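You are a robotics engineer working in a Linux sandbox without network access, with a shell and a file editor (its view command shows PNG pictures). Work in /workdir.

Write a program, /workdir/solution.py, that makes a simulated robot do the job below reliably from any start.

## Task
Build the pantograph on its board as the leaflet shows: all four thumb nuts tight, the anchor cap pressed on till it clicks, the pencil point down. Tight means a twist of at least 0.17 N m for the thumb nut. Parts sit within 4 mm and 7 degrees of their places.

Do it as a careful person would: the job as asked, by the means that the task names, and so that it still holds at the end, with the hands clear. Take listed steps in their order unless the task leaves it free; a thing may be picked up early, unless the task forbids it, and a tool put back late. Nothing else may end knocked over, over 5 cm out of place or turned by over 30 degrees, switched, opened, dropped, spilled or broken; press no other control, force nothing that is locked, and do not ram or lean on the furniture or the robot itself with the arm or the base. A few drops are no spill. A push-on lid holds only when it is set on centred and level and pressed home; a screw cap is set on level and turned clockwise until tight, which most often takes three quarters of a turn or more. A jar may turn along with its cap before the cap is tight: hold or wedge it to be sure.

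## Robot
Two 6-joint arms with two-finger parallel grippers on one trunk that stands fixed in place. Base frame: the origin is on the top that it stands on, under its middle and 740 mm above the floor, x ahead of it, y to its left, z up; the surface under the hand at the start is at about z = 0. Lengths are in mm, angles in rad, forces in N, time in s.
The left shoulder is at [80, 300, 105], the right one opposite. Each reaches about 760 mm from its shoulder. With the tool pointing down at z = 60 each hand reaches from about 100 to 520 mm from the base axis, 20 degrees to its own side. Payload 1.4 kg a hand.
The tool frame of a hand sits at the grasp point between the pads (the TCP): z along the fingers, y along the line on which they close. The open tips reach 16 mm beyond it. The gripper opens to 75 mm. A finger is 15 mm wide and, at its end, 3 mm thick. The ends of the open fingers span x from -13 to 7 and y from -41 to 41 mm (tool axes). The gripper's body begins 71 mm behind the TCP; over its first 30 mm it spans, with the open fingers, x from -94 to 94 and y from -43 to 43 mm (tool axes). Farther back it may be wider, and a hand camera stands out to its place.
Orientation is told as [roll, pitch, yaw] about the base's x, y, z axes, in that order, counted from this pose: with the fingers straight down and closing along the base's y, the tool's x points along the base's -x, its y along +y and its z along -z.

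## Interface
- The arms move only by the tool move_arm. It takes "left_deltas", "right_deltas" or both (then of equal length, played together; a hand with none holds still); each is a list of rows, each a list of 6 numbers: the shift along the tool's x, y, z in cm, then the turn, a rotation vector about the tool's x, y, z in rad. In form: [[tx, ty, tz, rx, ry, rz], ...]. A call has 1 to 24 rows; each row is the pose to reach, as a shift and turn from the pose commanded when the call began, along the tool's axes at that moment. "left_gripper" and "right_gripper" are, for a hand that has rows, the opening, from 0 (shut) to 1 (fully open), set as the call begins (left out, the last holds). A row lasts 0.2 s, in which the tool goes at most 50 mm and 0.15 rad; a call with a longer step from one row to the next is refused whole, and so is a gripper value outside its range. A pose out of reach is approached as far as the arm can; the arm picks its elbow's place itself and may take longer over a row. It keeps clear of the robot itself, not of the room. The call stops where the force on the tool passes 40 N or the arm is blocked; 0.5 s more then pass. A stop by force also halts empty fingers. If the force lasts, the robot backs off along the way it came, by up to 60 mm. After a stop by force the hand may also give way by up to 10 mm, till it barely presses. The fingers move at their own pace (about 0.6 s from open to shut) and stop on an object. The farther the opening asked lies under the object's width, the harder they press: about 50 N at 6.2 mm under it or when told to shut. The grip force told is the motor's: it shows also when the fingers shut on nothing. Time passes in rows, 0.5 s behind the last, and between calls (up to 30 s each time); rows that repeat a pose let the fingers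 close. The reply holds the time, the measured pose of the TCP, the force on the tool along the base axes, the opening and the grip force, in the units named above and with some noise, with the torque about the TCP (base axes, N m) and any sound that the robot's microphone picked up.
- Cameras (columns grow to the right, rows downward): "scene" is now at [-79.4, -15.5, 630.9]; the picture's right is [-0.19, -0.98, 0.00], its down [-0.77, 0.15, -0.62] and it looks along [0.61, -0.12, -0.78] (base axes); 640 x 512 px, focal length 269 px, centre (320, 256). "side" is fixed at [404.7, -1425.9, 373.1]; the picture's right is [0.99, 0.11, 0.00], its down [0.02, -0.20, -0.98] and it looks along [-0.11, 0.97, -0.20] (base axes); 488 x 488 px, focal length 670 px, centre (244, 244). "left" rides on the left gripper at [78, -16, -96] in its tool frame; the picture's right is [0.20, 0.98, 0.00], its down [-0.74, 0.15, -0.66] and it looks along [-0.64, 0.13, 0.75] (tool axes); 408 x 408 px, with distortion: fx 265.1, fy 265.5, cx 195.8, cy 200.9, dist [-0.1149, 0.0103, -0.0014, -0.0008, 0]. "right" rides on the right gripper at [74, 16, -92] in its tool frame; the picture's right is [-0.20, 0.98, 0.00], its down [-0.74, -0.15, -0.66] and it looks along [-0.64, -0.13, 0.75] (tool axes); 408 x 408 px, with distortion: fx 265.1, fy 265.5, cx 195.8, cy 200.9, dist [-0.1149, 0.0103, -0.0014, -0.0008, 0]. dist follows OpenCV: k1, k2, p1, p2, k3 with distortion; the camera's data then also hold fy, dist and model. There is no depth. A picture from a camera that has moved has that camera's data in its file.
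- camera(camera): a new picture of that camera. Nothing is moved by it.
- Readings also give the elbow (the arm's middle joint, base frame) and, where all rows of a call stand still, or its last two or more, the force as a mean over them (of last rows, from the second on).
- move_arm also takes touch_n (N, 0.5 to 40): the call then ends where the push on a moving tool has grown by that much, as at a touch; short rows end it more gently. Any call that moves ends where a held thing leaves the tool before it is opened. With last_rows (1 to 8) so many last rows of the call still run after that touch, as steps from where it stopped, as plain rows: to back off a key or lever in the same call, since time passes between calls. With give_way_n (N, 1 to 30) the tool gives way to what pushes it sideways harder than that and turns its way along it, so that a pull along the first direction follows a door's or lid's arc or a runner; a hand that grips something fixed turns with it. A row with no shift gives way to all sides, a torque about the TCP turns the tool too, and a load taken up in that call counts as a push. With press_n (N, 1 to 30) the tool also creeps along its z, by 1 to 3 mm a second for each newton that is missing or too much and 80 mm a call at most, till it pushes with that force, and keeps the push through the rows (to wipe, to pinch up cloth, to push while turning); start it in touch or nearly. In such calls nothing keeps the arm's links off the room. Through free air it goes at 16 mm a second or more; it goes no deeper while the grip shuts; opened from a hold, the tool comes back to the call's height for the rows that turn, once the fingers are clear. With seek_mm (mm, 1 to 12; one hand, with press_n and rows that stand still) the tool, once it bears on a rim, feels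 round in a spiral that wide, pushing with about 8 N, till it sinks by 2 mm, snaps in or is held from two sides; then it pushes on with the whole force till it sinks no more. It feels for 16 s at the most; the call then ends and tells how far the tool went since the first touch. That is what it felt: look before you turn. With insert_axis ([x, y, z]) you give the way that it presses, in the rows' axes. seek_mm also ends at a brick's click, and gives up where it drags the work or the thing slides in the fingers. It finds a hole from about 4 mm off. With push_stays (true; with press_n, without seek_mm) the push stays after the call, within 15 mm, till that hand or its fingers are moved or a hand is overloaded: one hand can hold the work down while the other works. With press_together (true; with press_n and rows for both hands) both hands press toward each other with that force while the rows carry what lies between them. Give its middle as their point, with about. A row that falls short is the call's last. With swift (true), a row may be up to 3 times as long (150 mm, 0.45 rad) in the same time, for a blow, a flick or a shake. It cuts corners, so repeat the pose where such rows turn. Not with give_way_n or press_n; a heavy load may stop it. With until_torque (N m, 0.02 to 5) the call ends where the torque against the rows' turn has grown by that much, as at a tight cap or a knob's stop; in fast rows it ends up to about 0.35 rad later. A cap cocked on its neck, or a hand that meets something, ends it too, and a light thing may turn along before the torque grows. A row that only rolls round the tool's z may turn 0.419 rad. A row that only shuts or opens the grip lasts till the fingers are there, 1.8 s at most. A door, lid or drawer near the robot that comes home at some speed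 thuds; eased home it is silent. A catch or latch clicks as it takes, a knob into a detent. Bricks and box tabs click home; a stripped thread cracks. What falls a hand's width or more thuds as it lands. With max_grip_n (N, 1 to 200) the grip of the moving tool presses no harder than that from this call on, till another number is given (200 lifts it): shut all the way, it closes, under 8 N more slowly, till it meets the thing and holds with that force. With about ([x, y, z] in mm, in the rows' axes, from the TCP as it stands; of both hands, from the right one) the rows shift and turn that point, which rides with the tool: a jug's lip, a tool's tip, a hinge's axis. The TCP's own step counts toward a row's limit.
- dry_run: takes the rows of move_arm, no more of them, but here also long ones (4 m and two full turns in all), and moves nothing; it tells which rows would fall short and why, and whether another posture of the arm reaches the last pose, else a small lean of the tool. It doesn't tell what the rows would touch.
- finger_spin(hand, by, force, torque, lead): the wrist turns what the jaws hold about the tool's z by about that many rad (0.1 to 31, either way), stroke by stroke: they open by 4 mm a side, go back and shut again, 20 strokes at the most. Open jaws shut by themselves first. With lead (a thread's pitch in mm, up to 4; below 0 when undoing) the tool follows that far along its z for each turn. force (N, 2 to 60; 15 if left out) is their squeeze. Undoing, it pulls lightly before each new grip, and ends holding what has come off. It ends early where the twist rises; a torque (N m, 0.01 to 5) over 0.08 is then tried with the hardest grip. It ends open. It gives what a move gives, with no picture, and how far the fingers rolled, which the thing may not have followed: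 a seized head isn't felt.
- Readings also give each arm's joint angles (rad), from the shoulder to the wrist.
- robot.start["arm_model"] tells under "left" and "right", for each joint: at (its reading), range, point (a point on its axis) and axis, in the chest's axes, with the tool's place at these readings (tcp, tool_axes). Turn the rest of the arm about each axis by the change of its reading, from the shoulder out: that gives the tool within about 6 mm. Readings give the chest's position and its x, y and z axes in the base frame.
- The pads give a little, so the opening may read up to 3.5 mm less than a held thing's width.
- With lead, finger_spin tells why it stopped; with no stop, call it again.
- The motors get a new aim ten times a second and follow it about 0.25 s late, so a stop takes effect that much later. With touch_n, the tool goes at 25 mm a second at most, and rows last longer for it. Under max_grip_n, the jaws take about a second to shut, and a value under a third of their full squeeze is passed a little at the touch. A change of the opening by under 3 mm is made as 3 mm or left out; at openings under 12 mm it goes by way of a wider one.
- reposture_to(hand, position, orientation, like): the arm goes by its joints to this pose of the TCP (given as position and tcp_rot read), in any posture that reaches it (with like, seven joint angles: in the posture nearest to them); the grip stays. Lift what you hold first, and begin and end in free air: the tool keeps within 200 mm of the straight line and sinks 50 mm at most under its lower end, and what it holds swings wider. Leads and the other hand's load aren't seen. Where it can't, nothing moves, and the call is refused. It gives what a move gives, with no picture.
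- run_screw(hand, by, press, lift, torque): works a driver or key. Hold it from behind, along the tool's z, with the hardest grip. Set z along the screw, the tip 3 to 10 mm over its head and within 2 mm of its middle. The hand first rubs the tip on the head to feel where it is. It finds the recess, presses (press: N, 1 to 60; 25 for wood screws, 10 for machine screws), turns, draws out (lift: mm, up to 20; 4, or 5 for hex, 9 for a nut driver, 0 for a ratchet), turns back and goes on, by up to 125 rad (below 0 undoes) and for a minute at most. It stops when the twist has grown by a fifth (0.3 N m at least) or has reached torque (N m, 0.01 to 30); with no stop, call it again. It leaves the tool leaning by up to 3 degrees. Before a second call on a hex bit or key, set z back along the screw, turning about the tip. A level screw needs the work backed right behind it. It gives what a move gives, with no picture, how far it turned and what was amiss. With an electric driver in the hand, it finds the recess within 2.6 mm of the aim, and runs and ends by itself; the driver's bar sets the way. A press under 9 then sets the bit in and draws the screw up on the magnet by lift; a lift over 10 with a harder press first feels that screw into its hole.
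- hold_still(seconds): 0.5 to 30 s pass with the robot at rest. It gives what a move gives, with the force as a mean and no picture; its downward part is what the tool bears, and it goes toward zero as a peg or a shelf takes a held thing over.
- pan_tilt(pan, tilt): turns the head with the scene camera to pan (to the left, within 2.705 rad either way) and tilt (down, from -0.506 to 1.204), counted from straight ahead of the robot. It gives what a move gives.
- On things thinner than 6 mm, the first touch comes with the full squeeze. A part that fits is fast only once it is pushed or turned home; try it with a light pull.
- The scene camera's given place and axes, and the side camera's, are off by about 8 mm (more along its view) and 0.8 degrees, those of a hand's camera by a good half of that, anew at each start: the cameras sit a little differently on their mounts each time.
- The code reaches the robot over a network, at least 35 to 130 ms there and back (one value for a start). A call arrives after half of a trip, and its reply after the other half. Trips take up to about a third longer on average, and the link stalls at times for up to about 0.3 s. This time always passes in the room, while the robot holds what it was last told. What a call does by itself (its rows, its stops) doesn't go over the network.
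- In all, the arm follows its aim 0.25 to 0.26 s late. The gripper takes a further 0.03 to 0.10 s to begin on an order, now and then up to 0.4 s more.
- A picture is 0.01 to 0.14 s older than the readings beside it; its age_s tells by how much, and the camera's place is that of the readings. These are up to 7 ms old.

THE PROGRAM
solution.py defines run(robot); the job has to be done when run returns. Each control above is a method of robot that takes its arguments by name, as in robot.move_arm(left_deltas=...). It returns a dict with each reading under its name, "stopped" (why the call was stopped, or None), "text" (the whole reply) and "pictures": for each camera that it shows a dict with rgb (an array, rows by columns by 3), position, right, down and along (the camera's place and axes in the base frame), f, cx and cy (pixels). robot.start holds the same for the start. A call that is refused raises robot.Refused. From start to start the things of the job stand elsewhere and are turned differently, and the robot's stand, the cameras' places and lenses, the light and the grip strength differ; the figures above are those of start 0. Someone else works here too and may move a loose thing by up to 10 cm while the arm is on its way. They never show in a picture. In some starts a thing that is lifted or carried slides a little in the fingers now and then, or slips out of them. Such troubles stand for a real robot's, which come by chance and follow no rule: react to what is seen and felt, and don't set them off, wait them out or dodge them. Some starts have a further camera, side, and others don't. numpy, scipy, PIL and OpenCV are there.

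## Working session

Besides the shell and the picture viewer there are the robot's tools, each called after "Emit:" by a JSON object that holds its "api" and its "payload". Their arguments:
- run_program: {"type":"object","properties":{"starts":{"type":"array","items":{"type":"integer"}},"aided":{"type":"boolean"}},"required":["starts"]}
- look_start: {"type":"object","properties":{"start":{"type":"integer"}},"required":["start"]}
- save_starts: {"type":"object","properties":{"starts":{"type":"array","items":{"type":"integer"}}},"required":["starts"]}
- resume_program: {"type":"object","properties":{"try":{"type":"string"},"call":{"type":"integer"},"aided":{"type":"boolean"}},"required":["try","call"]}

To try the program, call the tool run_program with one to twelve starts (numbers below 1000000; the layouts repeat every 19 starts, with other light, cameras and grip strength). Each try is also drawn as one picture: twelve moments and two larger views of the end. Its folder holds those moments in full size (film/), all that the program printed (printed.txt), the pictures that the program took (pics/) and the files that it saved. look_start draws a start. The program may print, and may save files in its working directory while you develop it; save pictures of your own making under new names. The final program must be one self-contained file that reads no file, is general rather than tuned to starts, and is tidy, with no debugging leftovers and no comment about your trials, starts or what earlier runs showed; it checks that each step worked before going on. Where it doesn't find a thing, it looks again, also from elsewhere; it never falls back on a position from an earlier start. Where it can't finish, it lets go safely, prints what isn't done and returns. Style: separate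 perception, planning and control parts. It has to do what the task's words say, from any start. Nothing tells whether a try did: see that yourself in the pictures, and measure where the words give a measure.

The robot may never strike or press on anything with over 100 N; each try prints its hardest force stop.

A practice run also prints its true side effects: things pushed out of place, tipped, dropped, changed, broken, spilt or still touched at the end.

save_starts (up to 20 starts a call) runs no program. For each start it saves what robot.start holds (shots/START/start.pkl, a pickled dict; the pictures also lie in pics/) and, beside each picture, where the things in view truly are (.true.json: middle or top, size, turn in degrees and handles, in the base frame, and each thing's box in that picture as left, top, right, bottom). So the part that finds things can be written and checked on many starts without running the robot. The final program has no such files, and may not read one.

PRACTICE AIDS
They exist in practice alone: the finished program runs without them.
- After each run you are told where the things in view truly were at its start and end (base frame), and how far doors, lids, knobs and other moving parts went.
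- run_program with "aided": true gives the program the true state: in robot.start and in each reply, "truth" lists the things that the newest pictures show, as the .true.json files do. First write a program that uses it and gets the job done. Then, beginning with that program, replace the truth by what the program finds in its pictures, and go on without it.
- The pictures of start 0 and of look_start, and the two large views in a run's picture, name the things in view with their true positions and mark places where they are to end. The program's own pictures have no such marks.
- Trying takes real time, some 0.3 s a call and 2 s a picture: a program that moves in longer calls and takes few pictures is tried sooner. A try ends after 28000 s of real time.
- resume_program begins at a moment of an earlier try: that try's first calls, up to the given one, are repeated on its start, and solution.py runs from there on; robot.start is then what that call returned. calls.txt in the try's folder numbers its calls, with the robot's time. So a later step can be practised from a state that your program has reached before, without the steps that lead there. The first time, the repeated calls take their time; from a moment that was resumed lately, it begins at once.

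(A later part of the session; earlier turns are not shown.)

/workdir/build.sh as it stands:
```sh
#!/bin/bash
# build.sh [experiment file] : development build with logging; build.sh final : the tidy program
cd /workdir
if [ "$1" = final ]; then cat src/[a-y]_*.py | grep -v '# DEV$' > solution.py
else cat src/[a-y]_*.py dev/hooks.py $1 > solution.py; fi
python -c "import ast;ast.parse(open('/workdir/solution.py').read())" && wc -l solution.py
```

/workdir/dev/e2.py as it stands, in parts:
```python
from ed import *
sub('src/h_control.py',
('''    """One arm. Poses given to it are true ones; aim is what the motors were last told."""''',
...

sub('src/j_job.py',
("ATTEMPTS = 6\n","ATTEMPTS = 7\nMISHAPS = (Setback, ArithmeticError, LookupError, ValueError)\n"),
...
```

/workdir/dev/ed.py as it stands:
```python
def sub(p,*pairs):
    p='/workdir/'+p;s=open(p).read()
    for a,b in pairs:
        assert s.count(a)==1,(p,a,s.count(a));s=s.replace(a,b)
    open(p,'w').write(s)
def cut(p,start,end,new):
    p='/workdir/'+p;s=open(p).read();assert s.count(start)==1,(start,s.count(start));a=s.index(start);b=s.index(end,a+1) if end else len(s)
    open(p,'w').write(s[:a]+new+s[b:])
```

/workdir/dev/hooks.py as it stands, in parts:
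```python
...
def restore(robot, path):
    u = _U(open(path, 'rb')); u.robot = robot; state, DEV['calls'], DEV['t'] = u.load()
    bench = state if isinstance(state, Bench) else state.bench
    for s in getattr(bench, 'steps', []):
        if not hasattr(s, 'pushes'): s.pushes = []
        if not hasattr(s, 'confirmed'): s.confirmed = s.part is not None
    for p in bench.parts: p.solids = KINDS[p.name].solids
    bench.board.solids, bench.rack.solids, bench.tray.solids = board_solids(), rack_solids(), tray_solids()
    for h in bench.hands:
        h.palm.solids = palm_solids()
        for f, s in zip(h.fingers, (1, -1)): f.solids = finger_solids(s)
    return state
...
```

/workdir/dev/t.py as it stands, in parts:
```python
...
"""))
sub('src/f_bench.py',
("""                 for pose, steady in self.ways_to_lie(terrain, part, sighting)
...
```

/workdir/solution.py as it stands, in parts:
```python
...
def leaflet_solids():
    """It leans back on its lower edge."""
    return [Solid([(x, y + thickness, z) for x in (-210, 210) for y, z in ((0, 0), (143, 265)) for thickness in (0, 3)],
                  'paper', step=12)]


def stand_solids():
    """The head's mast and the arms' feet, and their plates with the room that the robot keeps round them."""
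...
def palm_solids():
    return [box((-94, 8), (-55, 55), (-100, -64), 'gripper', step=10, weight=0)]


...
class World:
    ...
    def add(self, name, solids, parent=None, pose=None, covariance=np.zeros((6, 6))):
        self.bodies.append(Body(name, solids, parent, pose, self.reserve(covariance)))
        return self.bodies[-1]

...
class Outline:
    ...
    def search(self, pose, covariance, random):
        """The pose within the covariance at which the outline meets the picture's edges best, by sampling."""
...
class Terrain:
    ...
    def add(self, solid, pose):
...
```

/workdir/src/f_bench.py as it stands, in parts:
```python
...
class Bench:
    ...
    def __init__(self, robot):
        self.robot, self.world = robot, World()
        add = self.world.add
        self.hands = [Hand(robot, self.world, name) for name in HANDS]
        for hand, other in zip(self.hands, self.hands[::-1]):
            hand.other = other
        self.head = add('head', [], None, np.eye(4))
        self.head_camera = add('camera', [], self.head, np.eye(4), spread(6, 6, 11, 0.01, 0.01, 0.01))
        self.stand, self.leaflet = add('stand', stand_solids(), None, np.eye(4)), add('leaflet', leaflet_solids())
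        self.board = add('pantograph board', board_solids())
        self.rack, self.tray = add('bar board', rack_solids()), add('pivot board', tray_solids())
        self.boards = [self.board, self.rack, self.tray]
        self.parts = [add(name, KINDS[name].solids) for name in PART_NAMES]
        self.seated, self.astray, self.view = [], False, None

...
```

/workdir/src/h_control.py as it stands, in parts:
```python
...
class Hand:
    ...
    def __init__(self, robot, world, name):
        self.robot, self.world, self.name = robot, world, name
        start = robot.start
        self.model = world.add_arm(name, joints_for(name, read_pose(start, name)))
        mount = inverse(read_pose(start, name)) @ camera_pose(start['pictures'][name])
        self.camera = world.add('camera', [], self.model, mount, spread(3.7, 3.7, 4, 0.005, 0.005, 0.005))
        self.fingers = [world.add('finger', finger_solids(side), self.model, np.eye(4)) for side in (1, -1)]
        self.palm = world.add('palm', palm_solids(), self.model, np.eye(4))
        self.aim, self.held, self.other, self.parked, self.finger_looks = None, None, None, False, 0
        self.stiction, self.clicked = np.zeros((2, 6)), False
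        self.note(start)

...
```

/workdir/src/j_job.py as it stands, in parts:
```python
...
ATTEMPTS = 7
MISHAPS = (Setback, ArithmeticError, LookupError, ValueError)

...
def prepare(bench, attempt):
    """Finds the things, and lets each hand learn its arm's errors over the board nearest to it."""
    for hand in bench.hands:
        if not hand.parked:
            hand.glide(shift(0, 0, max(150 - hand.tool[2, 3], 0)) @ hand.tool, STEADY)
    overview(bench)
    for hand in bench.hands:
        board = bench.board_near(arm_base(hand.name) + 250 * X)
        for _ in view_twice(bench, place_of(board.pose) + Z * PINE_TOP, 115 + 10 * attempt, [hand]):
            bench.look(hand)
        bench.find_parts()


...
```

```bash
cd /workdir && cat > /tmp/e5.py <<'E'
from ed import *
sub('src/j_job.py',
 ("MISHAPS = (Setback, ArithmeticError, LookupError, ValueError)", "MISHAPS = (Setback, ArithmeticError, LookupError, TypeError, ValueError, cv2.error)"),
 ("""                raise
            for hand in bench.hands:
""", """                raise
            print(f'Trying again: {mishap}.')
            for hand in bench.hands:
"""))
E
PYTHONPATH=/workdir/dev python /tmp/e5.py && ./build.sh final && cat > dev/lint.py <<'E'
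import ast,builtins,symtable,re,collections
src=open('/workdir/solution.py').read(); tree=ast.parse(src)
top=symtable.symtable(src,'s','exec'); defined={s.get_name() for s in top.get_symbols() if s.is_assigned() or s.is_imported() or s.is_namespace()}
def walk(t):
    for s in t.get_symbols():
        n=s.get_name()
        if s.is_global() and s.is_referenced() and n not in defined and not hasattr(builtins,n): print('undefined',n,'in',t.get_name())
        if t.get_type()=='function' and s.is_local() and s.is_assigned() and not s.is_referenced() and not n.startswith('_'):
            if not any(n in c.get_frees() for c in t.get_children() if c.get_type()=='function'): print('unused local',n,'in',t.get_name())
        if t.get_type()=='function' and s.is_parameter() and not s.is_referenced() and n not in('self','.0'):
            if not any(n in c.get_frees() for c in t.get_children() if c.get_type()=='function'): print('unused parameter',n,'in',t.get_name())
    for c in t.get_children(): walk(c)
walk(top)
words=collections.Counter(re.findall(r'[A-Za-z_]\w*',src))
print('once only:',[n for n in defined if words[n]<2])
stores={n.attr for n in ast.walk(tree) if isinstance(n,ast.Attribute) and isinstance(n.ctx,ast.Store)}
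loads={n.attr for n in ast.walk(tree) if isinstance(n,ast.Attribute) and isinstance(n.ctx,ast.Load)}
print('attributes never read:',stores-loads)
print('methods never used:',[f.name for c in tree.body if isinstance(c,ast.ClassDef) for f in c.body if isinstance(f,ast.FunctionDef) and f.name not in loads and not f.name.startswith('__')])
print('longest',max(map(len,src.splitlines())))
print([l for l in src.splitlines() if re.search(r'DEV|truth\b|open\(|pickle|\bsay\(|\btell\(|log_|checkpoint|earlier run|start \d',l)])
E
python dev/lint.py; grep -n '#' solution.py | grep -v '====' | cut -c1-170; head -5 runs/050_start306/calls.txt | cut -c1-200; grep -c 'left the tool' runs/050_start306/calls.txt
```

```text
2654 solution.py
unused parameter sides in lathe
unused parameter at in lathe
unused parameter phase in lathe
unused local sections in finger_solids
unused parameter but in placed
unused parameter materials in cover
unused parameter whole in __init__
unused local change in __init__
unused local pixels in motion
unused local along in measure
unused local cells in gap
unused local tones in __init__
unused local wanted in genexpr
unused local heights in face_seen
unused parameter yaw in attitudes
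unused parameter but in find_parts
unused parameter terrain in find
unused local nearness in find
unused parameter terrain in ways_to_lie
unused local eye in ways_to_lie
unused local near in guesses
unused local evidence in weed
unused parameter slack in clear_of_robot
unused local housing in clear_of_robot
unused local wrist in clear_of_robot
unused local radius in route
unused local height in route
unused parameter place in viewpoints
unused parameter distance in viewpoints
unused parameter headroom in stances
unused parameter terrain in stops_for
unused local way in stops_for
unused local onward in plan_transfer
unused local attitude in plan_stop
unused local lying in plan_stop
unused local middle in plan_pinch
unused local top in plan_push
unused local back in send
unused local at in pace
unused parameter angle in rock
unused local centre in rock
unused local start in press
unused local rates in press
unused parameter centre in swing_back
unused local raised in swing_back
once only: ['run']
attributes never read: {'stand', 'palm'}
methods never used: []
longest 120
['        """Takes a guess for the truth; another part that was thought to be there is not."""']
25:# Geometry
105:# Kinematics. Joints: base, shoulder, elbow, wrist pitch, wrist side, roll; at zero the upper arm is
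106:# upright and the tool points down.
173:# What the things look like: convex solids with a colour each
176:# Lightness, redness and yellowness, as logarithms against the grey of the table. Brass may glare and show white.
201:# The joints of the linkage on the board: x runs along its long side to the right, y away from the robot.
344:# Four sections of a finger from its tip up, in tool axes with the jaws shut.
401:# The estimate: where everything is, and how each arm errs, in one Kalman filter
581:# Perception: fitting a body's outline to a picture
841:# Perception: the height of things, and finding them by their colours
896:# The tones that the materials have from above, against the table, and how much they vary. Sheen makes them
897:# lighter and paler at once.
1166:# Perception: keeping track of the things on the table
1230:    # Measuring things that are about where they are thought to be
1294:    # Finding things
1409:# Planning: keeping clear
1509:# Planning: which hand takes a part, with which grip, and where it sets the part down in between
1757:# Control: soft joints with friction
2031:# Control: getting about, and finding a part with the hands' cameras
2133:# Control: taking parts and setting them down
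2249:# Control: fitting parts in
2253:# Where a part does not go in, it is tried a little to each side (mm); a pivot is turned as well (degrees), and rocked
2254:# in its pocket's mouth.
2392:# Control: screwing the nuts down
2395:# In N m. The first two count beyond the joints' friction; the proofs, one for each try, are readings with it.
2466:# The job: the leaflet's steps in their order
1 0.9 s reposture_to
2 3.2 s move_arm
3 4.0 s reposture_to
4 6.5 s move_arm
5 11.1 s move_arm
0
```

```bash
cd /workdir && cat > /tmp/e6.py <<'E'
from ed import *
sub('src/f_bench.py', ("""        self.stand, self.leaflet = add('stand', stand_solids(), None, np.eye(4)), add('leaflet', leaflet_solids())
""", """        add('stand', stand_solids(), None, np.eye(4))
        self.leaflet = add('leaflet', leaflet_solids())
"""), ("Takes a guess for the truth;", "Takes a guess as right;"))
sub('src/h_control.py', ("self.palm = world.add(", "world.add("))
sub('dev/hooks.py', ("        h.palm.solids = palm_solids()\n", ""))
E
PYTHONPATH=/workdir/dev python /tmp/e6.py && sed -i 's/\bTRIALS\b/OFFSETS/g; s/\.trial\b/.offset/g' src/i_skills.py src/j_job.py && grep -n 'OFFSETS\|\.offset\b\|trial' src/*.py | cut -c1-150; ./build.sh final && python dev/lint.py | grep -v '^unused' && python -c "
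import solution" && cp -r src old/src_ctx16d && cp solution.py old/final_16d.py
```

```text
src/i_skills.py:238:OFFSETS = (0, 0, 0), (0, 0, 0), (0.8, 0, 22), (-0.8, 0, -22), (0, 0.8, 0), (0, -0.8, 0)
src/i_skills.py:336:        for x, y, yaw in OFFSETS:
src/i_skills.py:337:            seat.offset = shift(x, y) @ turn(Z * yaw * DEG * part.kind.is_pivot)
src/i_skills.py:346:        seat.offset = np.eye(4)
src/j_job.py:21:        self.part, self.transfer, self.pushes, self.offset = None, None, [], np.eye(4)
src/j_job.py:29:        return pose @ self.offset
2655 solution.py
once only: ['run']
attributes never read: set()
methods never used: []
longest 120
[]
```

```bash
cd /workdir && cmp solution.py old/final_16d.py && wc -l solution.py && grep -n "DEV\|truth\|open(" solution.py | head
```

```text
2655 solution.py
```

Emit:
{"api": "run_program", "payload": {"starts": [1000,1001,1002,1003,1004,1005,1006,1007,1008,1009,1010,1011], "aided": false}}

```text
start 1000: the program ran to its end; ended at 2274 s after 1208 calls; force stops 0; side effects: none; picture: runs/051_start1000/film.png
truly, at the start (base frame, mm): pantograph board middle [346.0, -67.0, 23.0], turned -90.0 degrees; pivot middle [356.0, -306.0, 34.0], turned -94.0 degrees; pivot middle [280.0, -520.0, 21.0], turned -69.0 degrees; pivot middle [348.0, -418.0, 34.0], turned -94.0 degrees; tracer pivot middle [345.0, -474.0, 34.0], turned -94.0 degrees; plain long bar middle [427.0, 270.0, 30.0], turned -80.0 degrees; socket bar middle [372.0, 261.0, 37.0], turned -80.0 degrees; short bar middle [317.0, 251.0, 30.0], turned -80.0 degrees; short bar middle [262.0, 242.0, 30.0], turned -80.0 degrees; thick pencil middle [419.0, -423.0, 44.0], turned -94.0 degrees; thumb nut middle [233.0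, -303.0, 12.0], turned -92.0 degrees; thumb nut middle [457.0, -513.0, 11.0], turned -68.0 degrees; thumb nut middle [250.0, -414.0, 25.0], turned 46.0 degrees; thumb nut middle [296.0, -475.0, 25.0], turned -70.0 degrees; anchor cap middle [394.0, -347.0, 27.0], turned 99.0 degrees; bar board middle [344.0, 256.0, 13.0], turned -80.0 degrees
truly, at the end (base frame, mm): pantograph board middle [346.0, -67.0, 23.0], turned -90.0 degrees; pivot middle [418.0, -67.0, 32.0], turned -155.0 degrees; pivot middle [351.0, 0.0, 32.0], turned -31.0 degrees; pivot middle [352.0, -134.0, 32.0], turned -36.0 degrees; tracer pivot middle [284.0, -68.0, 32.0], turned -30.0 degrees; plain long bar middle [351.0, 0.0, 33.0], turned -45.0 degrees; socket bar middle [351.0, -134.0, 48.0], turned -135.0 degrees; short bar middle [317.0, -34.0, 41.0], turned -135.0 degrees; short bar middle [318.0, -101.0, 33.0], turned -45.0 degrees; thick pencil middle [419.0, -424.0, 44.0], turned -94.0 degrees; thumb nut middle [120.0, 30.0, 12.0], turned 81.0 degrees; thumb nut middle [352.0, -134.0, 52.0], turned 15.0 degrees; thumb nut middle [418.0, -67.0, 52.0], turned 166.0 degrees; thumb nut middle [351.0, 0.0, 52.0], turned 87.0 degrees; anchor cap middle [394.0, -347.0, 27.0], turned 99.0 degrees; blue drape middle [365.0, 513.0, 18.0], its own corners [[331.0, 526.0, 1.0], [266.0, 453.0, 19.0], [424.0, 501.0, 1.0], [385.0, 597.0, 1.0]], 28% lying open
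Trying again: the fingers do not get down round the thumb nut.
Trying again: the fingers do not get down round the thumb nut.
Trying again: the fingers do not get down round the thumb nut.
Trying again: the fingers do not get down round the thumb nut.
Trying again: the fingers do not get down round the thumb nut.
Trying again: the fingers do not get down round the thumb nut.
Stopped: the fingers do not get down round the thumb nut.
Not done: the thumb nut on the tracer pivot.
Not done: the anchor cap.
Not done: the pencil in its socket.

start 1001: the program ran to its end; ended at 2277 s after 1212 calls; force stops 0; side effects: none; picture: runs/051_start1001/film.png
truly, at the start (base frame, mm): pantograph board middle [337.0, 83.0, 23.0], turned -92.0 degrees; pivot middle [380.0, -151.0, 34.0], turned -90.0 degrees; pivot middle [380.0, -207.0, 34.0], turned -90.0 degrees; pivot middle [380.0, -263.0, 34.0], turned -90.0 degrees; tracer pivot middle [323.0, -369.0, 21.0], turned 94.0 degrees; plain long bar middle [417.0, 436.0, 30.0], turned -86.0 degrees; socket bar middle [361.0, 432.0, 37.0], turned -86.0 degrees; short bar middle [305.0, 428.0, 30.0], turned -86.0 degrees; short bar middle [250.0, 423.0, 30.0], turned -86.0 degrees; thick pencil middle [451.0, -264.0, 44.0], turned -90.0 degrees; thumb nut middle [305.0, -151.0, 25.0], turned -90.0 degrees; thumb nut middle [421.0, -366.0, 9.0], turned -160.0 degrees; thumb nut middle [478.0, -343.0, 25.0], turned 122.0 degrees; thumb nut middle [473.0, -214.0, 25.0], turned 133.0 degrees; anchor cap middle [460.0, -134.0, 27.0], turned -48.0 degrees; pivot board middle [375.0, -235.0, 20.0], turned -90.0 degrees
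truly, at the end (base frame, mm): pantograph board middle [337.0, 83.0, 23.0], turned -92.0 degrees; pivot middle [340.0, 16.0, 32.0], turned 22.0 degrees; pivot middle [410.0, 80.0, 32.0], turned -39.0 degrees; pivot middle [345.0, 150.0, 32.0], turned -38.0 degrees; tracer pivot middle [276.0, 85.0, 32.0], turned -98.0 degrees; plain long bar middle [345.0, 150.0, 33.0], turned 133.0 degrees; socket bar middle [340.0, 16.0, 48.0], turned -137.0 degrees; short bar middle [311.0, 118.0, 41.0], turned -137.0 degrees; short bar middle [308.0, 51.0, 33.0], turned 132.0 degrees; thick pencil middle [271.0, -48.0, 60.0], turned -48.0 degrees; thumb nut middle [340.0, 16.0, 52.0], turned -37.0 degrees; thumb nut middle [276.0, 85.0, 52.0], turned 24.0 degrees; thumb nut middle [345.0, 150.0, 52.0], turned -110.0 degrees; thumb nut middle [410.0, 80.0, 52.0], turned -147.0 degrees; anchor cap middle [281.0, 220.0, 46.0], turned -23.0 degrees; blue drape middle [365.0, 663.0, 18.0], its own corners [[331.0, 676.0, 1.0], [266.0, 603.0, 19.0], [424.0, 651.0, 1.0], [385.0, 747.0, 1.0]], 28% lying open

start 1002: the program ran to its end; ended at 2490 s after 1314 calls; force stops 0; side effects: none; picture: runs/051_start1002/film.png
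truly, at the start (base frame, mm): pantograph board middle [301.0, 25.0, 23.0], turned -93.0 degrees; pivot middle [316.0, -200.0, 34.0], turned -87.0 degrees; pivot middle [450.0, -350.0, 21.0], turned -38.0 degrees; pivot middle [267.0, -420.0, 21.0], turned -161.0 degrees; tracer pivot middle [387.0, -414.0, 21.0], turned 17.0 degrees; plain long bar middle [378.0, 371.0, 30.0], turned -87.0 degrees; socket bar middle [322.0, 369.0, 37.0], turned -87.0 degrees; short bar middle [266.0, 366.0, 30.0], turned -87.0 degrees; short bar middle [210.0, 364.0, 30.0], turned -87.0 degrees; thick pencil middle [391.0, -309.0, 44.0], turned -87.0 degrees; thumb nut middle [194.0, -201.0, 12.0], turned -87.0 degrees; thumb nut middle [201.0, -397.0, 11.0], turned -45.0 degrees; thumb nut middle [256.0, -277.0, 25.0], turned 25.0 degrees; thumb nut middle [382.0, -266.0, 25.0], turned -88.0 degrees; anchor cap middle [345.0, -365.0, 27.0], turned 112.0 degrees; pivot board middle [315.0, -284.0, 20.0], turned -87.0 degrees
truly, at the end (base frame, mm): pantograph board middle [301.0, 26.0, 23.0], turned -93.0 degrees; pivot middle [373.0, 22.0, 32.0], turned 21.0 degrees; pivot middle [303.0, -42.0, 32.0], turned 21.0 degrees; pivot middle [309.0, 92.0, 32.0], turned 22.0 degrees; tracer pivot middle [239.0, 28.0, 32.0], turned 81.0 degrees; plain long bar middle [309.0, 92.0, 33.0], turned 133.0 degrees; socket bar middle [303.0, -41.0, 48.0], turned -138.0 degrees; short bar middle [271.0, -6.0, 33.0], turned 132.0 degrees; short bar middle [274.0, 60.0, 41.0], turned 43.0 degrees; thick pencil middle [233.0, -105.0, 60.0], turned -48.0 degrees; thumb nut middle [239.0, 28.0, 52.0], turned -57.0 degrees; thumb nut middle [373.0, 22.0, 52.0], turned -95.0 degrees; thumb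 nut middle [309.0, 92.0, 52.0], turned 166.0 degrees; thumb nut middle [303.0, -42.0, 52.0], turned -46.0 degrees; anchor cap middle [245.0, 163.0, 46.0], turned -116.0 degrees; blue drape middle [315.0, 613.0, 18.0], its own corners [[281.0, 626.0, 1.0], [216.0, 553.0, 19.0], [374.0, 601.0, 1.0], [335.0, 697.0, 1.0]], 28% lying open
Trying again: the right arm was stopped: stopped in row 6 (right hand): the held thing left the tool; the commanded pose is now the measured one.
Trying again: the left arm was stopped: stopped in row 6 (left hand): the held thing left the tool; the commanded pose is now the measured one.

start 1003: the program ran to its end; ended at 2592 s after 1349 calls; force stops 0; side effects: none; picture: runs/051_start1003/film.png
truly, at the start (base frame, mm): pantograph board middle [349.0, 130.0, 23.0], turned -84.0 degrees; pivot middle [373.0, -116.0, 34.0], turned -95.0 degrees; pivot middle [480.0, -240.0, 21.0], turned -56.0 degrees; pivot middle [363.0, -227.0, 34.0], turned -95.0 degrees; tracer pivot middle [358.0, -283.0, 34.0], turned -95.0 degrees; plain long bar middle [437.0, 482.0, 30.0], turned -82.0 degrees; socket bar middle [382.0, 474.0, 37.0], turned -82.0 degrees; short bar middle [326.0, 466.0, 30.0], turned -82.0 degrees; short bar middle [271.0, 458.0, 30.0], turned -82.0 degrees; thick pencil middle [433.0, -234.0, 44.0], turned -95.0 degrees; thumb nut middle [316.0, -88.0, 25.0], turned -144.0 degrees; thumb nut middle [438.0, -147.0, 25.0], turned 53.0 degrees; thumb nut middle [263.0, -227.0, 25.0], turned 149.0 degrees; thumb nut middle [483.0, -195.0, 7.0], turned -114.0 degrees; anchor cap middle [239.0, -320.0, 9.0], turned 167.0 degrees; bar board middle [354.0, 470.0, 13.0], turned -82.0 degrees
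truly, at the end (base frame, mm): pantograph board middle [349.0, 130.0, 23.0], turned -84.0 degrees; pivot middle [421.0, 138.0, 32.0], turned -90.0 degrees; pivot middle [361.0, 64.0, 32.0], turned 150.0 degrees; pivot middle [347.0, 198.0, 32.0], turned 30.0 degrees; tracer pivot middle [287.0, 124.0, 32.0], turned -151.0 degrees; plain long bar middle [347.0, 198.0, 33.0], turned -39.0 degrees; socket bar middle [361.0, 64.0, 48.0], turned -130.0 degrees; short bar middle [318.0, 161.0, 41.0], turned -129.0 degrees; short bar middle [324.0, 94.0, 33.0], turned 140.0 degrees; thick pencil middle [301.0, -8.0, 60.0], turned -41.0 degrees; thumb nut middle [361.0, 64.0, 52.0], turned 43.0 degrees; thumb nut middle [421.0, 138.0, 52.0], turned -148.0 degrees; thumb nut middle [347.0, 198.0, 52.0], turned -51.0 degrees; thumb nut middle [287.0, 124.0, 52.0], turned 48.0 degrees; anchor cap middle [274.0, 258.0, 46.0], turned 76.0 degrees; bar board middle [354.0, 470.0, 13.0], turned -82.0 degrees
Not done: the pencil in its socket.

start 1004: the program ran to its end; ended at 2389 s after 1229 calls; force stops 0; side effects: none; picture: runs/051_start1004/film.png
truly, at the start (base frame, mm): pantograph board middle [286.0, -16.0, 23.0], turned -88.0 degrees; pivot middle [259.0, -265.0, 34.0], turned -90.0 degrees; pivot middle [376.0, -320.0, 21.0], turned -43.0 degrees; pivot middle [259.0, -377.0, 34.0], turned -90.0 degrees; tracer pivot middle [260.0, -433.0, 34.0], turned -90.0 degrees; plain long bar middle [340.0, 298.0, 30.0], turned -94.0 degrees; socket bar middle [284.0, 302.0, 37.0], turned -94.0 degrees; short bar middle [228.0, 307.0, 30.0], turned -94.0 degrees; short bar middle [172.0, 311.0, 30.0], turned -94.0 degrees; thick pencil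 middle [330.0, -377.0, 44.0], turned -90.0 degrees; thumb nut middle [302.0, -238.0, 25.0], turned 140.0 degrees; thumb nut middle [223.0, -349.0, 25.0], turned 91.0 degrees; thumb nut middle [376.0, -365.0, 9.0], turned -82.0 degrees; thumb nut middle [222.0, -484.0, 7.0], turned -166.0 degrees; anchor cap middle [316.0, -538.0, 9.0], turned -119.0 degrees; bar board middle [256.0, 305.0, 13.0], turned -94.0 degrees
truly, at the end (base frame, mm): pantograph board middle [286.0, -15.0, 23.0], turned -88.0 degrees; pivot middle [358.0, -13.0, 32.0], turned -93.0 degrees; pivot middle [288.0, 52.0, 32.0], turned -94.0 degrees; pivot middle [293.0, -82.0, 32.0], turned -34.0 degrees; tracer pivot middle [224.0, -18.0, 32.0], turned 26.0 degrees; plain long bar middle [288.0, 52.0, 33.0], turned 137.0 degrees; socket bar middle [294.0, -82.0, 48.0], turned -133.0 degrees; short bar middle [259.0, -50.0, 33.0], turned 137.0 degrees; short bar middle [256.0, 18.0, 41.0], turned -133.0 degrees; thick pencil middle [230.0, -151.0, 60.0], turned -28.0 degrees; thumb nut middle [288.0, 52.0, 52.0], turned -112.0 degrees; thumb nut middle [224.0, -18.0, 52.0], turned -85.0 degrees; thumb nut middle [293.0, -82.0, 52.0], turned 11.0 degrees; thumb nut middle [358.0, -13.0, 52.0], turned 33.0 degrees; anchor cap middle [219.0, 116.0, 46.0], turned 47.0 degrees; blue drape middle [265.0, 563.0, 18.0], its own corners [[231.0, 576.0, 1.0], [166.0, 503.0, 19.0], [324.0, 551.0, 1.0], [285.0, 647.0, 1.0]], 28% lying open

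start 1005: the program ran to its end; ended at 2502 s after 1340 calls; force stops 0; side effects: none; picture: runs/051_start1005/film.png
truly, at the start (base frame, mm): pantograph board middle [384.0, -16.0, 23.0], turned -90.0 degrees; pivot middle [241.0, -250.0, 21.0], turned 88.0 degrees; pivot middle [492.0, -278.0, 21.0], turned -157.0 degrees; pivot middle [366.0, -349.0, 34.0], turned -90.0 degrees; tracer pivot middle [366.0, -405.0, 34.0], turned -90.0 degrees; plain long bar middle [431.0, 339.0, 30.0], turned -73.0 degrees; socket bar middle [377.0, 322.0, 37.0], turned -73.0 degrees; short bar middle [324.0, 306.0, 30.0], turned -73.0 degrees; short bar middle [270.0, 290.0, 30.0], turned -73.0 degrees; thick pencil middle [437.0, -349.0, 44.0], turned -90.0 degrees; thumb nut middle [382.0, -231.0, 25.0], turned 75.0 degrees; thumb nut middle [280.0, -465.0, 7.0], turned -43.0 degrees; thumb nut middle [492.0, -393.0, 7.0], turned 83.0 degrees; thumb nut middle [376.0, -290.0, 25.0], turned -55.0 degrees; anchor cap middle [486.0, -244.0, 9.0], turned 96.0 degrees; bar board middle [350.0, 314.0, 13.0], turned -73.0 degrees
truly, at the end (base frame, mm): pantograph board middle [384.0, -16.0, 23.0], turned -90.0 degrees; pivot middle [456.0, -16.0, 32.0], turned -154.0 degrees; pivot middle [389.0, 51.0, 32.0], turned -154.0 degrees; pivot middle [389.0, -83.0, 32.0], turned -96.0 degrees; tracer pivot middle [322.0, -16.0, 32.0], turned -37.0 degrees; plain long bar middle [389.0, 52.0, 33.0], turned 135.0 degrees; socket bar middle [389.0, -83.0, 48.0], turned -135.0 degrees; short bar middle [355.0, 18.0, 41.0], turned 45.0 degrees; short bar middle [355.0, -49.0, 33.0], turned -45.0 degrees; thick pencil middle [322.0, -149.0, 60.0],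 turned -50.0 degrees; thumb nut middle [389.0, 51.0, 52.0], turned 126.0 degrees; thumb nut middle [389.0, -83.0, 52.0], turned 139.0 degrees; thumb nut middle [322.0, -16.0, 52.0], turned -169.0 degrees; thumb nut middle [456.0, -16.0, 52.0], turned 2.0 degrees; anchor cap middle [322.0, 119.0, 46.0], turned -129.0 degrees; blue drape middle [365.0, 563.0, 18.0], its own corners [[331.0, 576.0, 1.0], [266.0, 503.0, 19.0], [424.0, 551.0, 1.0], [385.0, 647.0, 1.0]], 28% lying open
Trying again: the right arm was stopped: stopped in row 6 (right hand): the held thing left the tool; the commanded pose is now the measured one.

start 1006: the program ran to its end; ended at 2353 s after 1256 calls; force stops 0; side effects: none; picture: runs/051_start1006/film.png
truly, at the start (base frame, mm): pantograph board middle [327.0, 18.0, 23.0], turned -90.0 degrees; pivot middle [380.0, -201.0, 34.0], turned -90.0 degrees; pivot middle [253.0, -396.0, 21.0], turned -158.0 degrees; pivot middle [499.0, -237.0, 21.0], turned 162.0 degrees; tracer pivot middle [380.0, -369.0, 34.0], turned -90.0 degrees; plain long bar middle [431.0, 362.0, 30.0], turned -78.0 degrees; socket bar middle [376.0, 350.0, 37.0], turned -78.0 degrees; short bar middle [321.0, 338.0, 30.0], turned -78.0 degrees; short bar middle [266.0, 326.0, 30.0], turned -78.0 degrees; thick pencil middle [451.0, -314.0, 44.0], turned -90.0 degrees; thumb nut middle [297.0, -226.0, 25.0], turned 15.0 degrees; thumb nut middle [425.0, -400.0, 25.0], turned 26.0 degrees; thumb nut middle [292.0, -312.0, 26.0], turned -172.0 degrees; thumb nut middle [483.0, -381.0, 25.0], turned -113.0 degrees; anchor cap middle [376.0, -323.0, 27.0], turned 141.0 degrees; pivot board middle [375.0, -285.0, 20.0], turned -90.0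 degrees
truly, at the end (base frame, mm): pantograph board middle [327.0, 18.0, 23.0], turned -90.0 degrees; pivot middle [332.0, 86.0, 32.0], turned 26.0 degrees; pivot middle [332.0, -49.0, 32.0], turned -96.0 degrees; pivot middle [399.0, 19.0, 32.0], turned -156.0 degrees; tracer pivot middle [265.0, 18.0, 32.0], turned -37.0 degrees; plain long bar middle [332.0, 86.0, 33.0], turned -45.0 degrees; socket bar middle [333.0, -49.0, 48.0], turned -135.0 degrees; short bar middle [299.0, 51.0, 41.0], turned -135.0 degrees; short bar middle [299.0, -15.0, 33.0], turned -45.0 degrees; thick pencil middle [266.0, -116.0, 60.0], turned -32.0 degrees; thumb nut middle [399.0, 19.0, 52.0], turned 23.0 degrees; thumb nut middle [332.0, 86.0, 52.0], turned 51.0 degrees; thumb nut middle [265.0, 18.0, 52.0], turned -36.0 degrees; thumb nut middle [332.0, -49.0, 52.0], turned -79.0 degrees; anchor cap middle [264.0, 153.0, 46.0], turned -43.0 degrees; blue drape middle [365.0, 613.0, 18.0], its own corners [[331.0, 626.0, 1.0], [266.0, 553.0, 19.0], [424.0, 601.0, 1.0], [385.0, 697.0, 1.0]], 28% lying open
Trying again: the left arm was stopped: stopped in row 5 (left hand): the held thing left the tool; the commanded pose is now the measured one.
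Trying again: the thumb nut is no longer where it was.

start 1007: the program ran to its end; ended at 2367 s after 1263 calls; force stops 0; side effects: none; picture: runs/051_start1007/film.png
truly, at the start (base frame, mm): pantograph board middle [283.0, -66.0, 23.0], turned -91.0 degrees; pivot middle [316.0, -304.0, 34.0], turned -92.0 degrees; pivot middle [241.0, -516.0, 21.0], turned 125.0 degrees; pivot middle [430.0, -395.0, 21.0], turned 118.0 degrees; tracer pivot middle [310.0, -472.0, 34.0], turned -92.0 degrees; plain long bar middle [411.0, 268.0, 30.0], turned -93.0 degrees; socket bar middle [355.0, 271.0, 37.0], turned -93.0 degrees; short bar middle [299.0, 273.0, 30.0], turned -93.0 degrees; short bar middle [243.0, 276.0, 30.0], turned -93.0 degrees; thick pencil middle [383.0, -419.0, 44.0], turned -92.0 degrees; thumb nut middle [216.0, -283.0, 25.0], turned -111.0 degrees; thumb nut middle [436.0, -316.0, 7.0], turned 166.0 degrees; thumb nut middle [363.0, -542.0, 7.0], turned 155.0 degrees; thumb nut middle [391.0, -468.0, 25.0], turned -6.0 degrees; anchor cap middle [280.0, -427.0, 27.0], turned -166.0 degrees; bar board middle [327.0, 272.0, 13.0], turned -93.0 degrees
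truly, at the end (base frame, mm): pantograph board middle [283.0, -66.0, 23.0], turned -91.0 degrees; pivot middle [287.0, -134.0, 32.0], turned -36.0 degrees; pivot middle [355.0, -67.0, 32.0], turned -157.0 degrees; pivot middle [289.0, 1.0, 32.0], turned -157.0 degrees; tracer pivot middle [221.0, -66.0, 32.0], turned 23.0 degrees; plain long bar middle [289.0, 1.0, 33.0], turned -45.0 degrees; socket bar middle [287.0, -134.0, 48.0], turned -135.0 degrees; short bar middle [254.0, -33.0, 41.0], turned -135.0 degrees; short bar middle [254.0, -100.0, 33.0], turned -46.0 degrees; thick pencil middle [220.0, -200.0, 60.0], turned -105.0 degrees; thumb nut middle [221.0, -66.0, 52.0], turned 56.0 degrees; thumb nut middle [287.0, -134.0, 52.0], turned -86.0 degrees; thumb nut middle [355.0, -67.0, 52.0], turned 133.0 degrees; thumb nut middle [289.0, 1.0, 52.0], turned 125.0 degrees; anchor cap middle [222.0, 69.0, 46.0], turned -33.0 degrees; blue drape middle [315.0, 513.0, 18.0], its own corners [[281.0, 526.0, 1.0], [216.0, 453.0, 19.0], [374.0, 501.0, 1.0], [335.0, 597.0, 1.0]], 28% lying open
Trying again: a place cannot be looked at.

start 1008: the program ran to its end; ended at 2715 s after 1428 calls; force stops 0; side effects: none; picture: runs/051_start1008/film.png
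truly, at the start (base frame, mm): pantograph board middle [308.0, 78.0, 23.0], turned -85.0 degrees; pivot middle [205.0, -164.0, 21.0], turned 120.0 degrees; pivot middle [330.0, -207.0, 34.0], turned -90.0 degrees; pivot middle [449.0, -206.0, 21.0], turned 113.0 degrees; tracer pivot middle [360.0, -371.0, 21.0], turned -146.0 degrees; plain long bar middle [358.0, 426.0, 30.0], turned -81.0 degrees; socket bar middle [303.0, 418.0, 37.0], turned -81.0 degrees; short bar middle [247.0, 409.0, 30.0], turned -81.0 degrees; short bar middle [192.0, 401.0, 30.0], turned -81.0 degrees; thick pencil middle [401.0, -264.0, 44.0], turned -90.0 degrees; thumb nut middle [363.0, -169.0, 25.0], turned -20.0 degrees; thumb nut middle [255.0, -207.0, 25.0], turned -90.0 degrees; thumb nut middle [294.0, -297.0, 25.0], turned 95.0 degrees; thumb nut middle [414.0, -362.0, 12.0], turned -179.0 degrees; anchor cap middle [208.0, -361.0, 9.0], turned -47.0 degrees; bar board middle [275.0, 413.0, 13.0], turned -81.0 degrees
truly, at the end (base frame, mm): pantograph board middle [308.0, 78.0, 23.0], turned -85.0 degrees; pivot middle [307.0, 145.0, 32.0], turned -91.0 degrees; pivot middle [380.0, 84.0, 32.0], turned 89.0 degrees; tracer pivot middle [246.0, 72.0, 32.0], turned -151.0 degrees; plain long bar middle [308.0, 145.0, 33.0], turned 140.0 degrees; socket bar middle [319.0, 12.0, 48.0], turned -130.0 degrees; short bar middle [283.0, 42.0, 33.0], turned 139.0 degrees; short bar middle [277.0, 108.0, 41.0], turned 49.0 degrees; thick pencil middle [258.0, -60.0, 60.0], turned -44.0 degrees; thumb nut middle [380.0, 84.0, 52.0], turned 49.0 degrees; thumb nut middle [319.0, 11.0, 52.0], turned 0.0 degrees; thumb nut middle [307.0, 145.0, 52.0], turned 168.0 degrees; thumb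 nut middle [246.0, 72.0, 52.0], turned 103.0 degrees; anchor cap middle [234.0, 206.0, 46.0], turned 73.0 degrees; blue drape middle [315.0, 663.0, 18.0], its own corners [[281.0, 676.0, 1.0], [216.0, 603.0, 19.0], [374.0, 651.0, 1.0], [335.0, 747.0, 1.0]], 28% lying open; bar board middle [275.0, 413.0, 13.0], turned -81.0 degrees
Trying again: the black pivot is no longer where it was.
Trying again: the black pivot is no longer where it was.
Trying again: the right arm has fallen short.

start 1009: the program ran to its end; ended at 2380 s after 1239 calls; force stops 0; side effects: none; picture: runs/051_start1009/film.png
truly, at the start (base frame, mm): pantograph board middle [326.0, 139.0, 23.0], turned -90.0 degrees; pivot middle [307.0, -121.0, 34.0], turned -100.0 degrees; pivot middle [297.0, -177.0, 34.0], turned -100.0 degrees; pivot middle [448.0, -208.0, 21.0], turned 86.0 degrees; tracer pivot middle [450.0, -255.0, 21.0], turned 115.0 degrees; plain long bar middle [408.0, 462.0, 30.0], turned -95.0 degrees; socket bar middle [353.0, 467.0, 37.0], turned -95.0 degrees; short bar middle [297.0, 472.0, 30.0], turned -95.0 degrees; short bar middle [241.0, 476.0, 30.0], turned -95.0 degrees; thick pencil middle [357.0, -245.0, 44.0], turned -100.0 degrees; thumb nut middle [197.0, -93.0, 25.0], turned 173.0 degrees; thumb nut middle [354.0, -142.0, 25.0], turned 137.0 degrees; thumb nut middle [343.0, -349.0, 12.0], turned -10.0 degrees; thumb nut middle [262.0, -283.0, 25.0], turned -56.0 degrees; anchor cap middle [467.0, -181.0, 9.0], turned 51.0 degrees; bar board middle [325.0, 469.0, 13.0], turned -95.0 degrees
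truly, at the end (base frame, mm): pantograph board middle [326.0, 140.0, 23.0], turned -90.0 degrees; pivot middle [330.0, 207.0, 32.0], turned -155.0 degrees; tracer pivot middle [264.0, 139.0, 32.0], turned 144.0 degrees; plain long bar middle [330.0, 207.0, 33.0], turned 136.0 degrees; socket bar middle [331.0, 73.0, 48.0], turned -135.0 degrees; short bar middle [297.0, 106.0, 33.0], turned 136.0 degrees; short bar middle [297.0, 173.0, 41.0], turned -134.0 degrees; thick pencil middle [265.0, 5.0, 60.0], turned -17.0 degrees; thumb nut middle [398.0, 140.0, 52.0], turned -32.0 degrees; thumb nut middle [330.0, 207.0, 52.0], turned -13.0 degrees; thumb nut middle [264.0, 139.0, 52.0], turned -122.0 degrees; thumb nut middle [331.0, 72.0, 52.0], turned -22.0 degrees; anchor cap middle [263.0, 273.0, 46.0], turned 58.0 degrees; blue drape middle [315.0, 713.0, 18.0], its own corners [[281.0, 726.0, 1.0], [216.0, 653.0, 19.0], [374.0, 701.0, 1.0], [335.0, 797.0, 1.0]], 28% lying open; bar board middle [325.0, 469.0, 13.0], turned -95.0 degrees

start 1010: the program ran to its end; ended at 2442 s after 1227 calls; force stops 0; side effects: none; picture: runs/051_start1010/film.png
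truly, at the start (base frame, mm): pantograph board middle [280.0, 183.0, 23.0], turned -87.0 degrees; pivot middle [304.0, -69.0, 34.0], turned -96.0 degrees; pivot middle [409.0, -215.0, 21.0], turned 145.0 degrees; pivot middle [293.0, -180.0, 34.0], turned -96.0 degrees; tracer pivot middle [287.0, -236.0, 34.0], turned -96.0 degrees; plain long bar middle [369.0, 540.0, 30.0], turned -87.0 degrees; socket bar middle [313.0, 537.0, 37.0], turned -87.0 degrees; short bar middle [257.0, 533.0, 30.0], turned -87.0 degrees; short bar middle [202.0, 530.0, 30.0], turned -87.0 degrees; thick pencil middle [363.0, -188.0, 44.0], turned -96.0 degrees; thumb nut middle [238.0, -41.0, 25.0], turned 129.0 degrees; thumb nut middle [253.0, -167.0, 25.0], turned -90.0 degrees; thumb nut middle [349.0, -274.0, 25.0], turned -152.0 degrees; thumb nut middle [202.0, -273.0, 11.0], turned 179.0 degrees; anchor cap middle [250.0, -281.0, 9.0], turned 56.0 degrees; leaflet middle [546.0, 186.0, 133.0], turned -86.0 degrees
truly, at the end (base frame, mm): pantograph board middle [280.0, 183.0, 23.0], turned -87.0 degrees; pivot middle [352.0, 186.0, 32.0], turned 26.0 degrees; pivot middle [282.0, 250.0, 32.0], turned 27.0 degrees; tracer pivot middle [218.0, 180.0, 32.0], turned 146.0 degrees; plain long bar middle [282.0, 250.0, 33.0], turned 138.0 degrees; socket bar middle [288.0, 116.0, 48.0], turned -133.0 degrees; short bar middle [253.0, 148.0, 33.0], turned 138.0 degrees; short bar middle [250.0, 215.0, 41.0], turned -132.0 degrees; thick pencil middle [224.0, 47.0, 60.0], turned -44.0 degrees; thumb nut middle [288.0, 116.0, 52.0], turned -152.0 degrees; thumb nut middle [352.0, 186.0, 52.0], turned 133.0 degrees; thumb nut middle [282.0, 250.0, 52.0], turned 25.0 degrees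; thumb nut middle [218.0, 180.0, 52.0], turned 117.0 degrees; anchor cap middle [211.0, 314.0, 46.0], turned -118.0 degrees; bar board middle [285.0, 535.0, 13.0], turned -87.0 degrees; blue drape middle [315.0, 763.0, 18.0], its own corners [[281.0, 776.0, 1.0], [216.0, 703.0, 19.0], [374.0, 751.0, 1.0], [335.0, 847.0, 1.0]], 28% lying open
Trying again: the right arm was stopped: stopped in row 13 (right hand): the held thing left the tool; the commanded pose is now the measured one.

start 1011: the program ran to its end; ended at 2508 s after 1321 calls; force stops 0; side effects: none; picture: runs/051_start1011/film.png
truly, at the start (base frame, mm): pantograph board middle [362.0, 131.0, 23.0], turned -92.0 degrees; pivot middle [380.0, -101.0, 34.0], turned -90.0 degrees; pivot middle [495.0, -199.0, 21.0], turned 45.0 degrees; pivot middle [315.0, -315.0, 21.0], turned 69.0 degrees; tracer pivot middle [267.0, -315.0, 21.0], turned 19.0 degrees; plain long bar middle [407.0, 470.0, 30.0], turned -83.0 degrees; socket bar middle [352.0, 463.0, 37.0], turned -83.0 degrees; short bar middle [296.0, 456.0, 30.0], turned -83.0 degrees; short bar middle [241.0, 450.0, 30.0], turned -83.0 degrees; thick pencil middle [451.0, -214.0, 44.0], turned -90.0 degrees; thumb nut middle [234.0, -99.0, 7.0], turned 142.0 degrees; thumb nut middle [411.0, -317.0, 9.0], turned 160.0 degrees; thumb nut middle [343.0, -190.0, 25.0], turned -70.0 degrees; thumb nut middle [483.0, -149.0, 25.0], turned 76.0 degrees; anchor cap middle [419.0, -248.0, 27.0], turned 1.0 degrees; bar board middle [324.0, 460.0, 13.0], turned -83.0 degrees
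truly, at the end (base frame, mm): pantograph board middle [362.0, 131.0, 23.0], turned -92.0 degrees; pivot middle [434.0, 129.0, 32.0], turned -98.0 degrees; pivot middle [365.0, 64.0, 32.0], turned 82.0 degrees; pivot middle [369.0, 198.0, 32.0], turned 142.0 degrees; tracer pivot middle [300.0, 134.0, 32.0], turned -156.0 degrees; plain long bar middle [369.0, 198.0, 33.0], turned 133.0 degrees; socket bar middle [365.0, 64.0, 48.0], turned -137.0 degrees; short bar middle [332.0, 99.0, 33.0], turned 133.0 degrees; short bar middle [335.0, 166.0, 41.0], turned -137.0 degrees; thick pencil middle [296.0, 0.0, 60.0], turned -35.0 degrees; thumb nut middle [369.0, 198.0, 52.0], turned -176.0 degrees; thumb nut middle [300.0, 134.0, 52.0], turned -31.0 degrees; thumb nut middle [434.0, 129.0, 52.0], turned 18.0 degrees; thumb nut middle [365.0, 64.0, 52.0], turned 135.0 degrees; anchor cap middle [304.0, 268.0, 46.0], turned -136.0 degrees; bar board middle [324.0, 460.0, 13.0], turned -83.0 degrees
Trying again: the grip has missed.
Trying again: the black pivot can be neither taken nor moved.
```

```bash
cd /workdir && ls runs/051_start1000 && cat runs/051_start1000/printed.txt && ls runs/051_start1000/pics | wc -l && tail -5 runs/051_start1000/calls.txt | cut -c1-250
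```

```text
calls.txt
film
film.png
pics
printed.txt
solution.py
Trying again: the fingers do not get down round the thumb nut.
Trying again: the fingers do not get down round the thumb nut.
Trying again: the fingers do not get down round the thumb nut.
Trying again: the fingers do not get down round the thumb nut.
Trying again: the fingers do not get down round the thumb nut.
Trying again: the fingers do not get down round the thumb nut.
Stopped: the fingers do not get down round the thumb nut.
Not done: the thumb nut on the tracer pivot.
Not done: the anchor cap.
Not done: the pencil in its socket.
672
1204 2266.7 s move_arm
1205 2270.0 s move_arm
1206 2273.0 s move_arm
1207 2274.0 s pan_tilt
1208 2274.2 s camera
```

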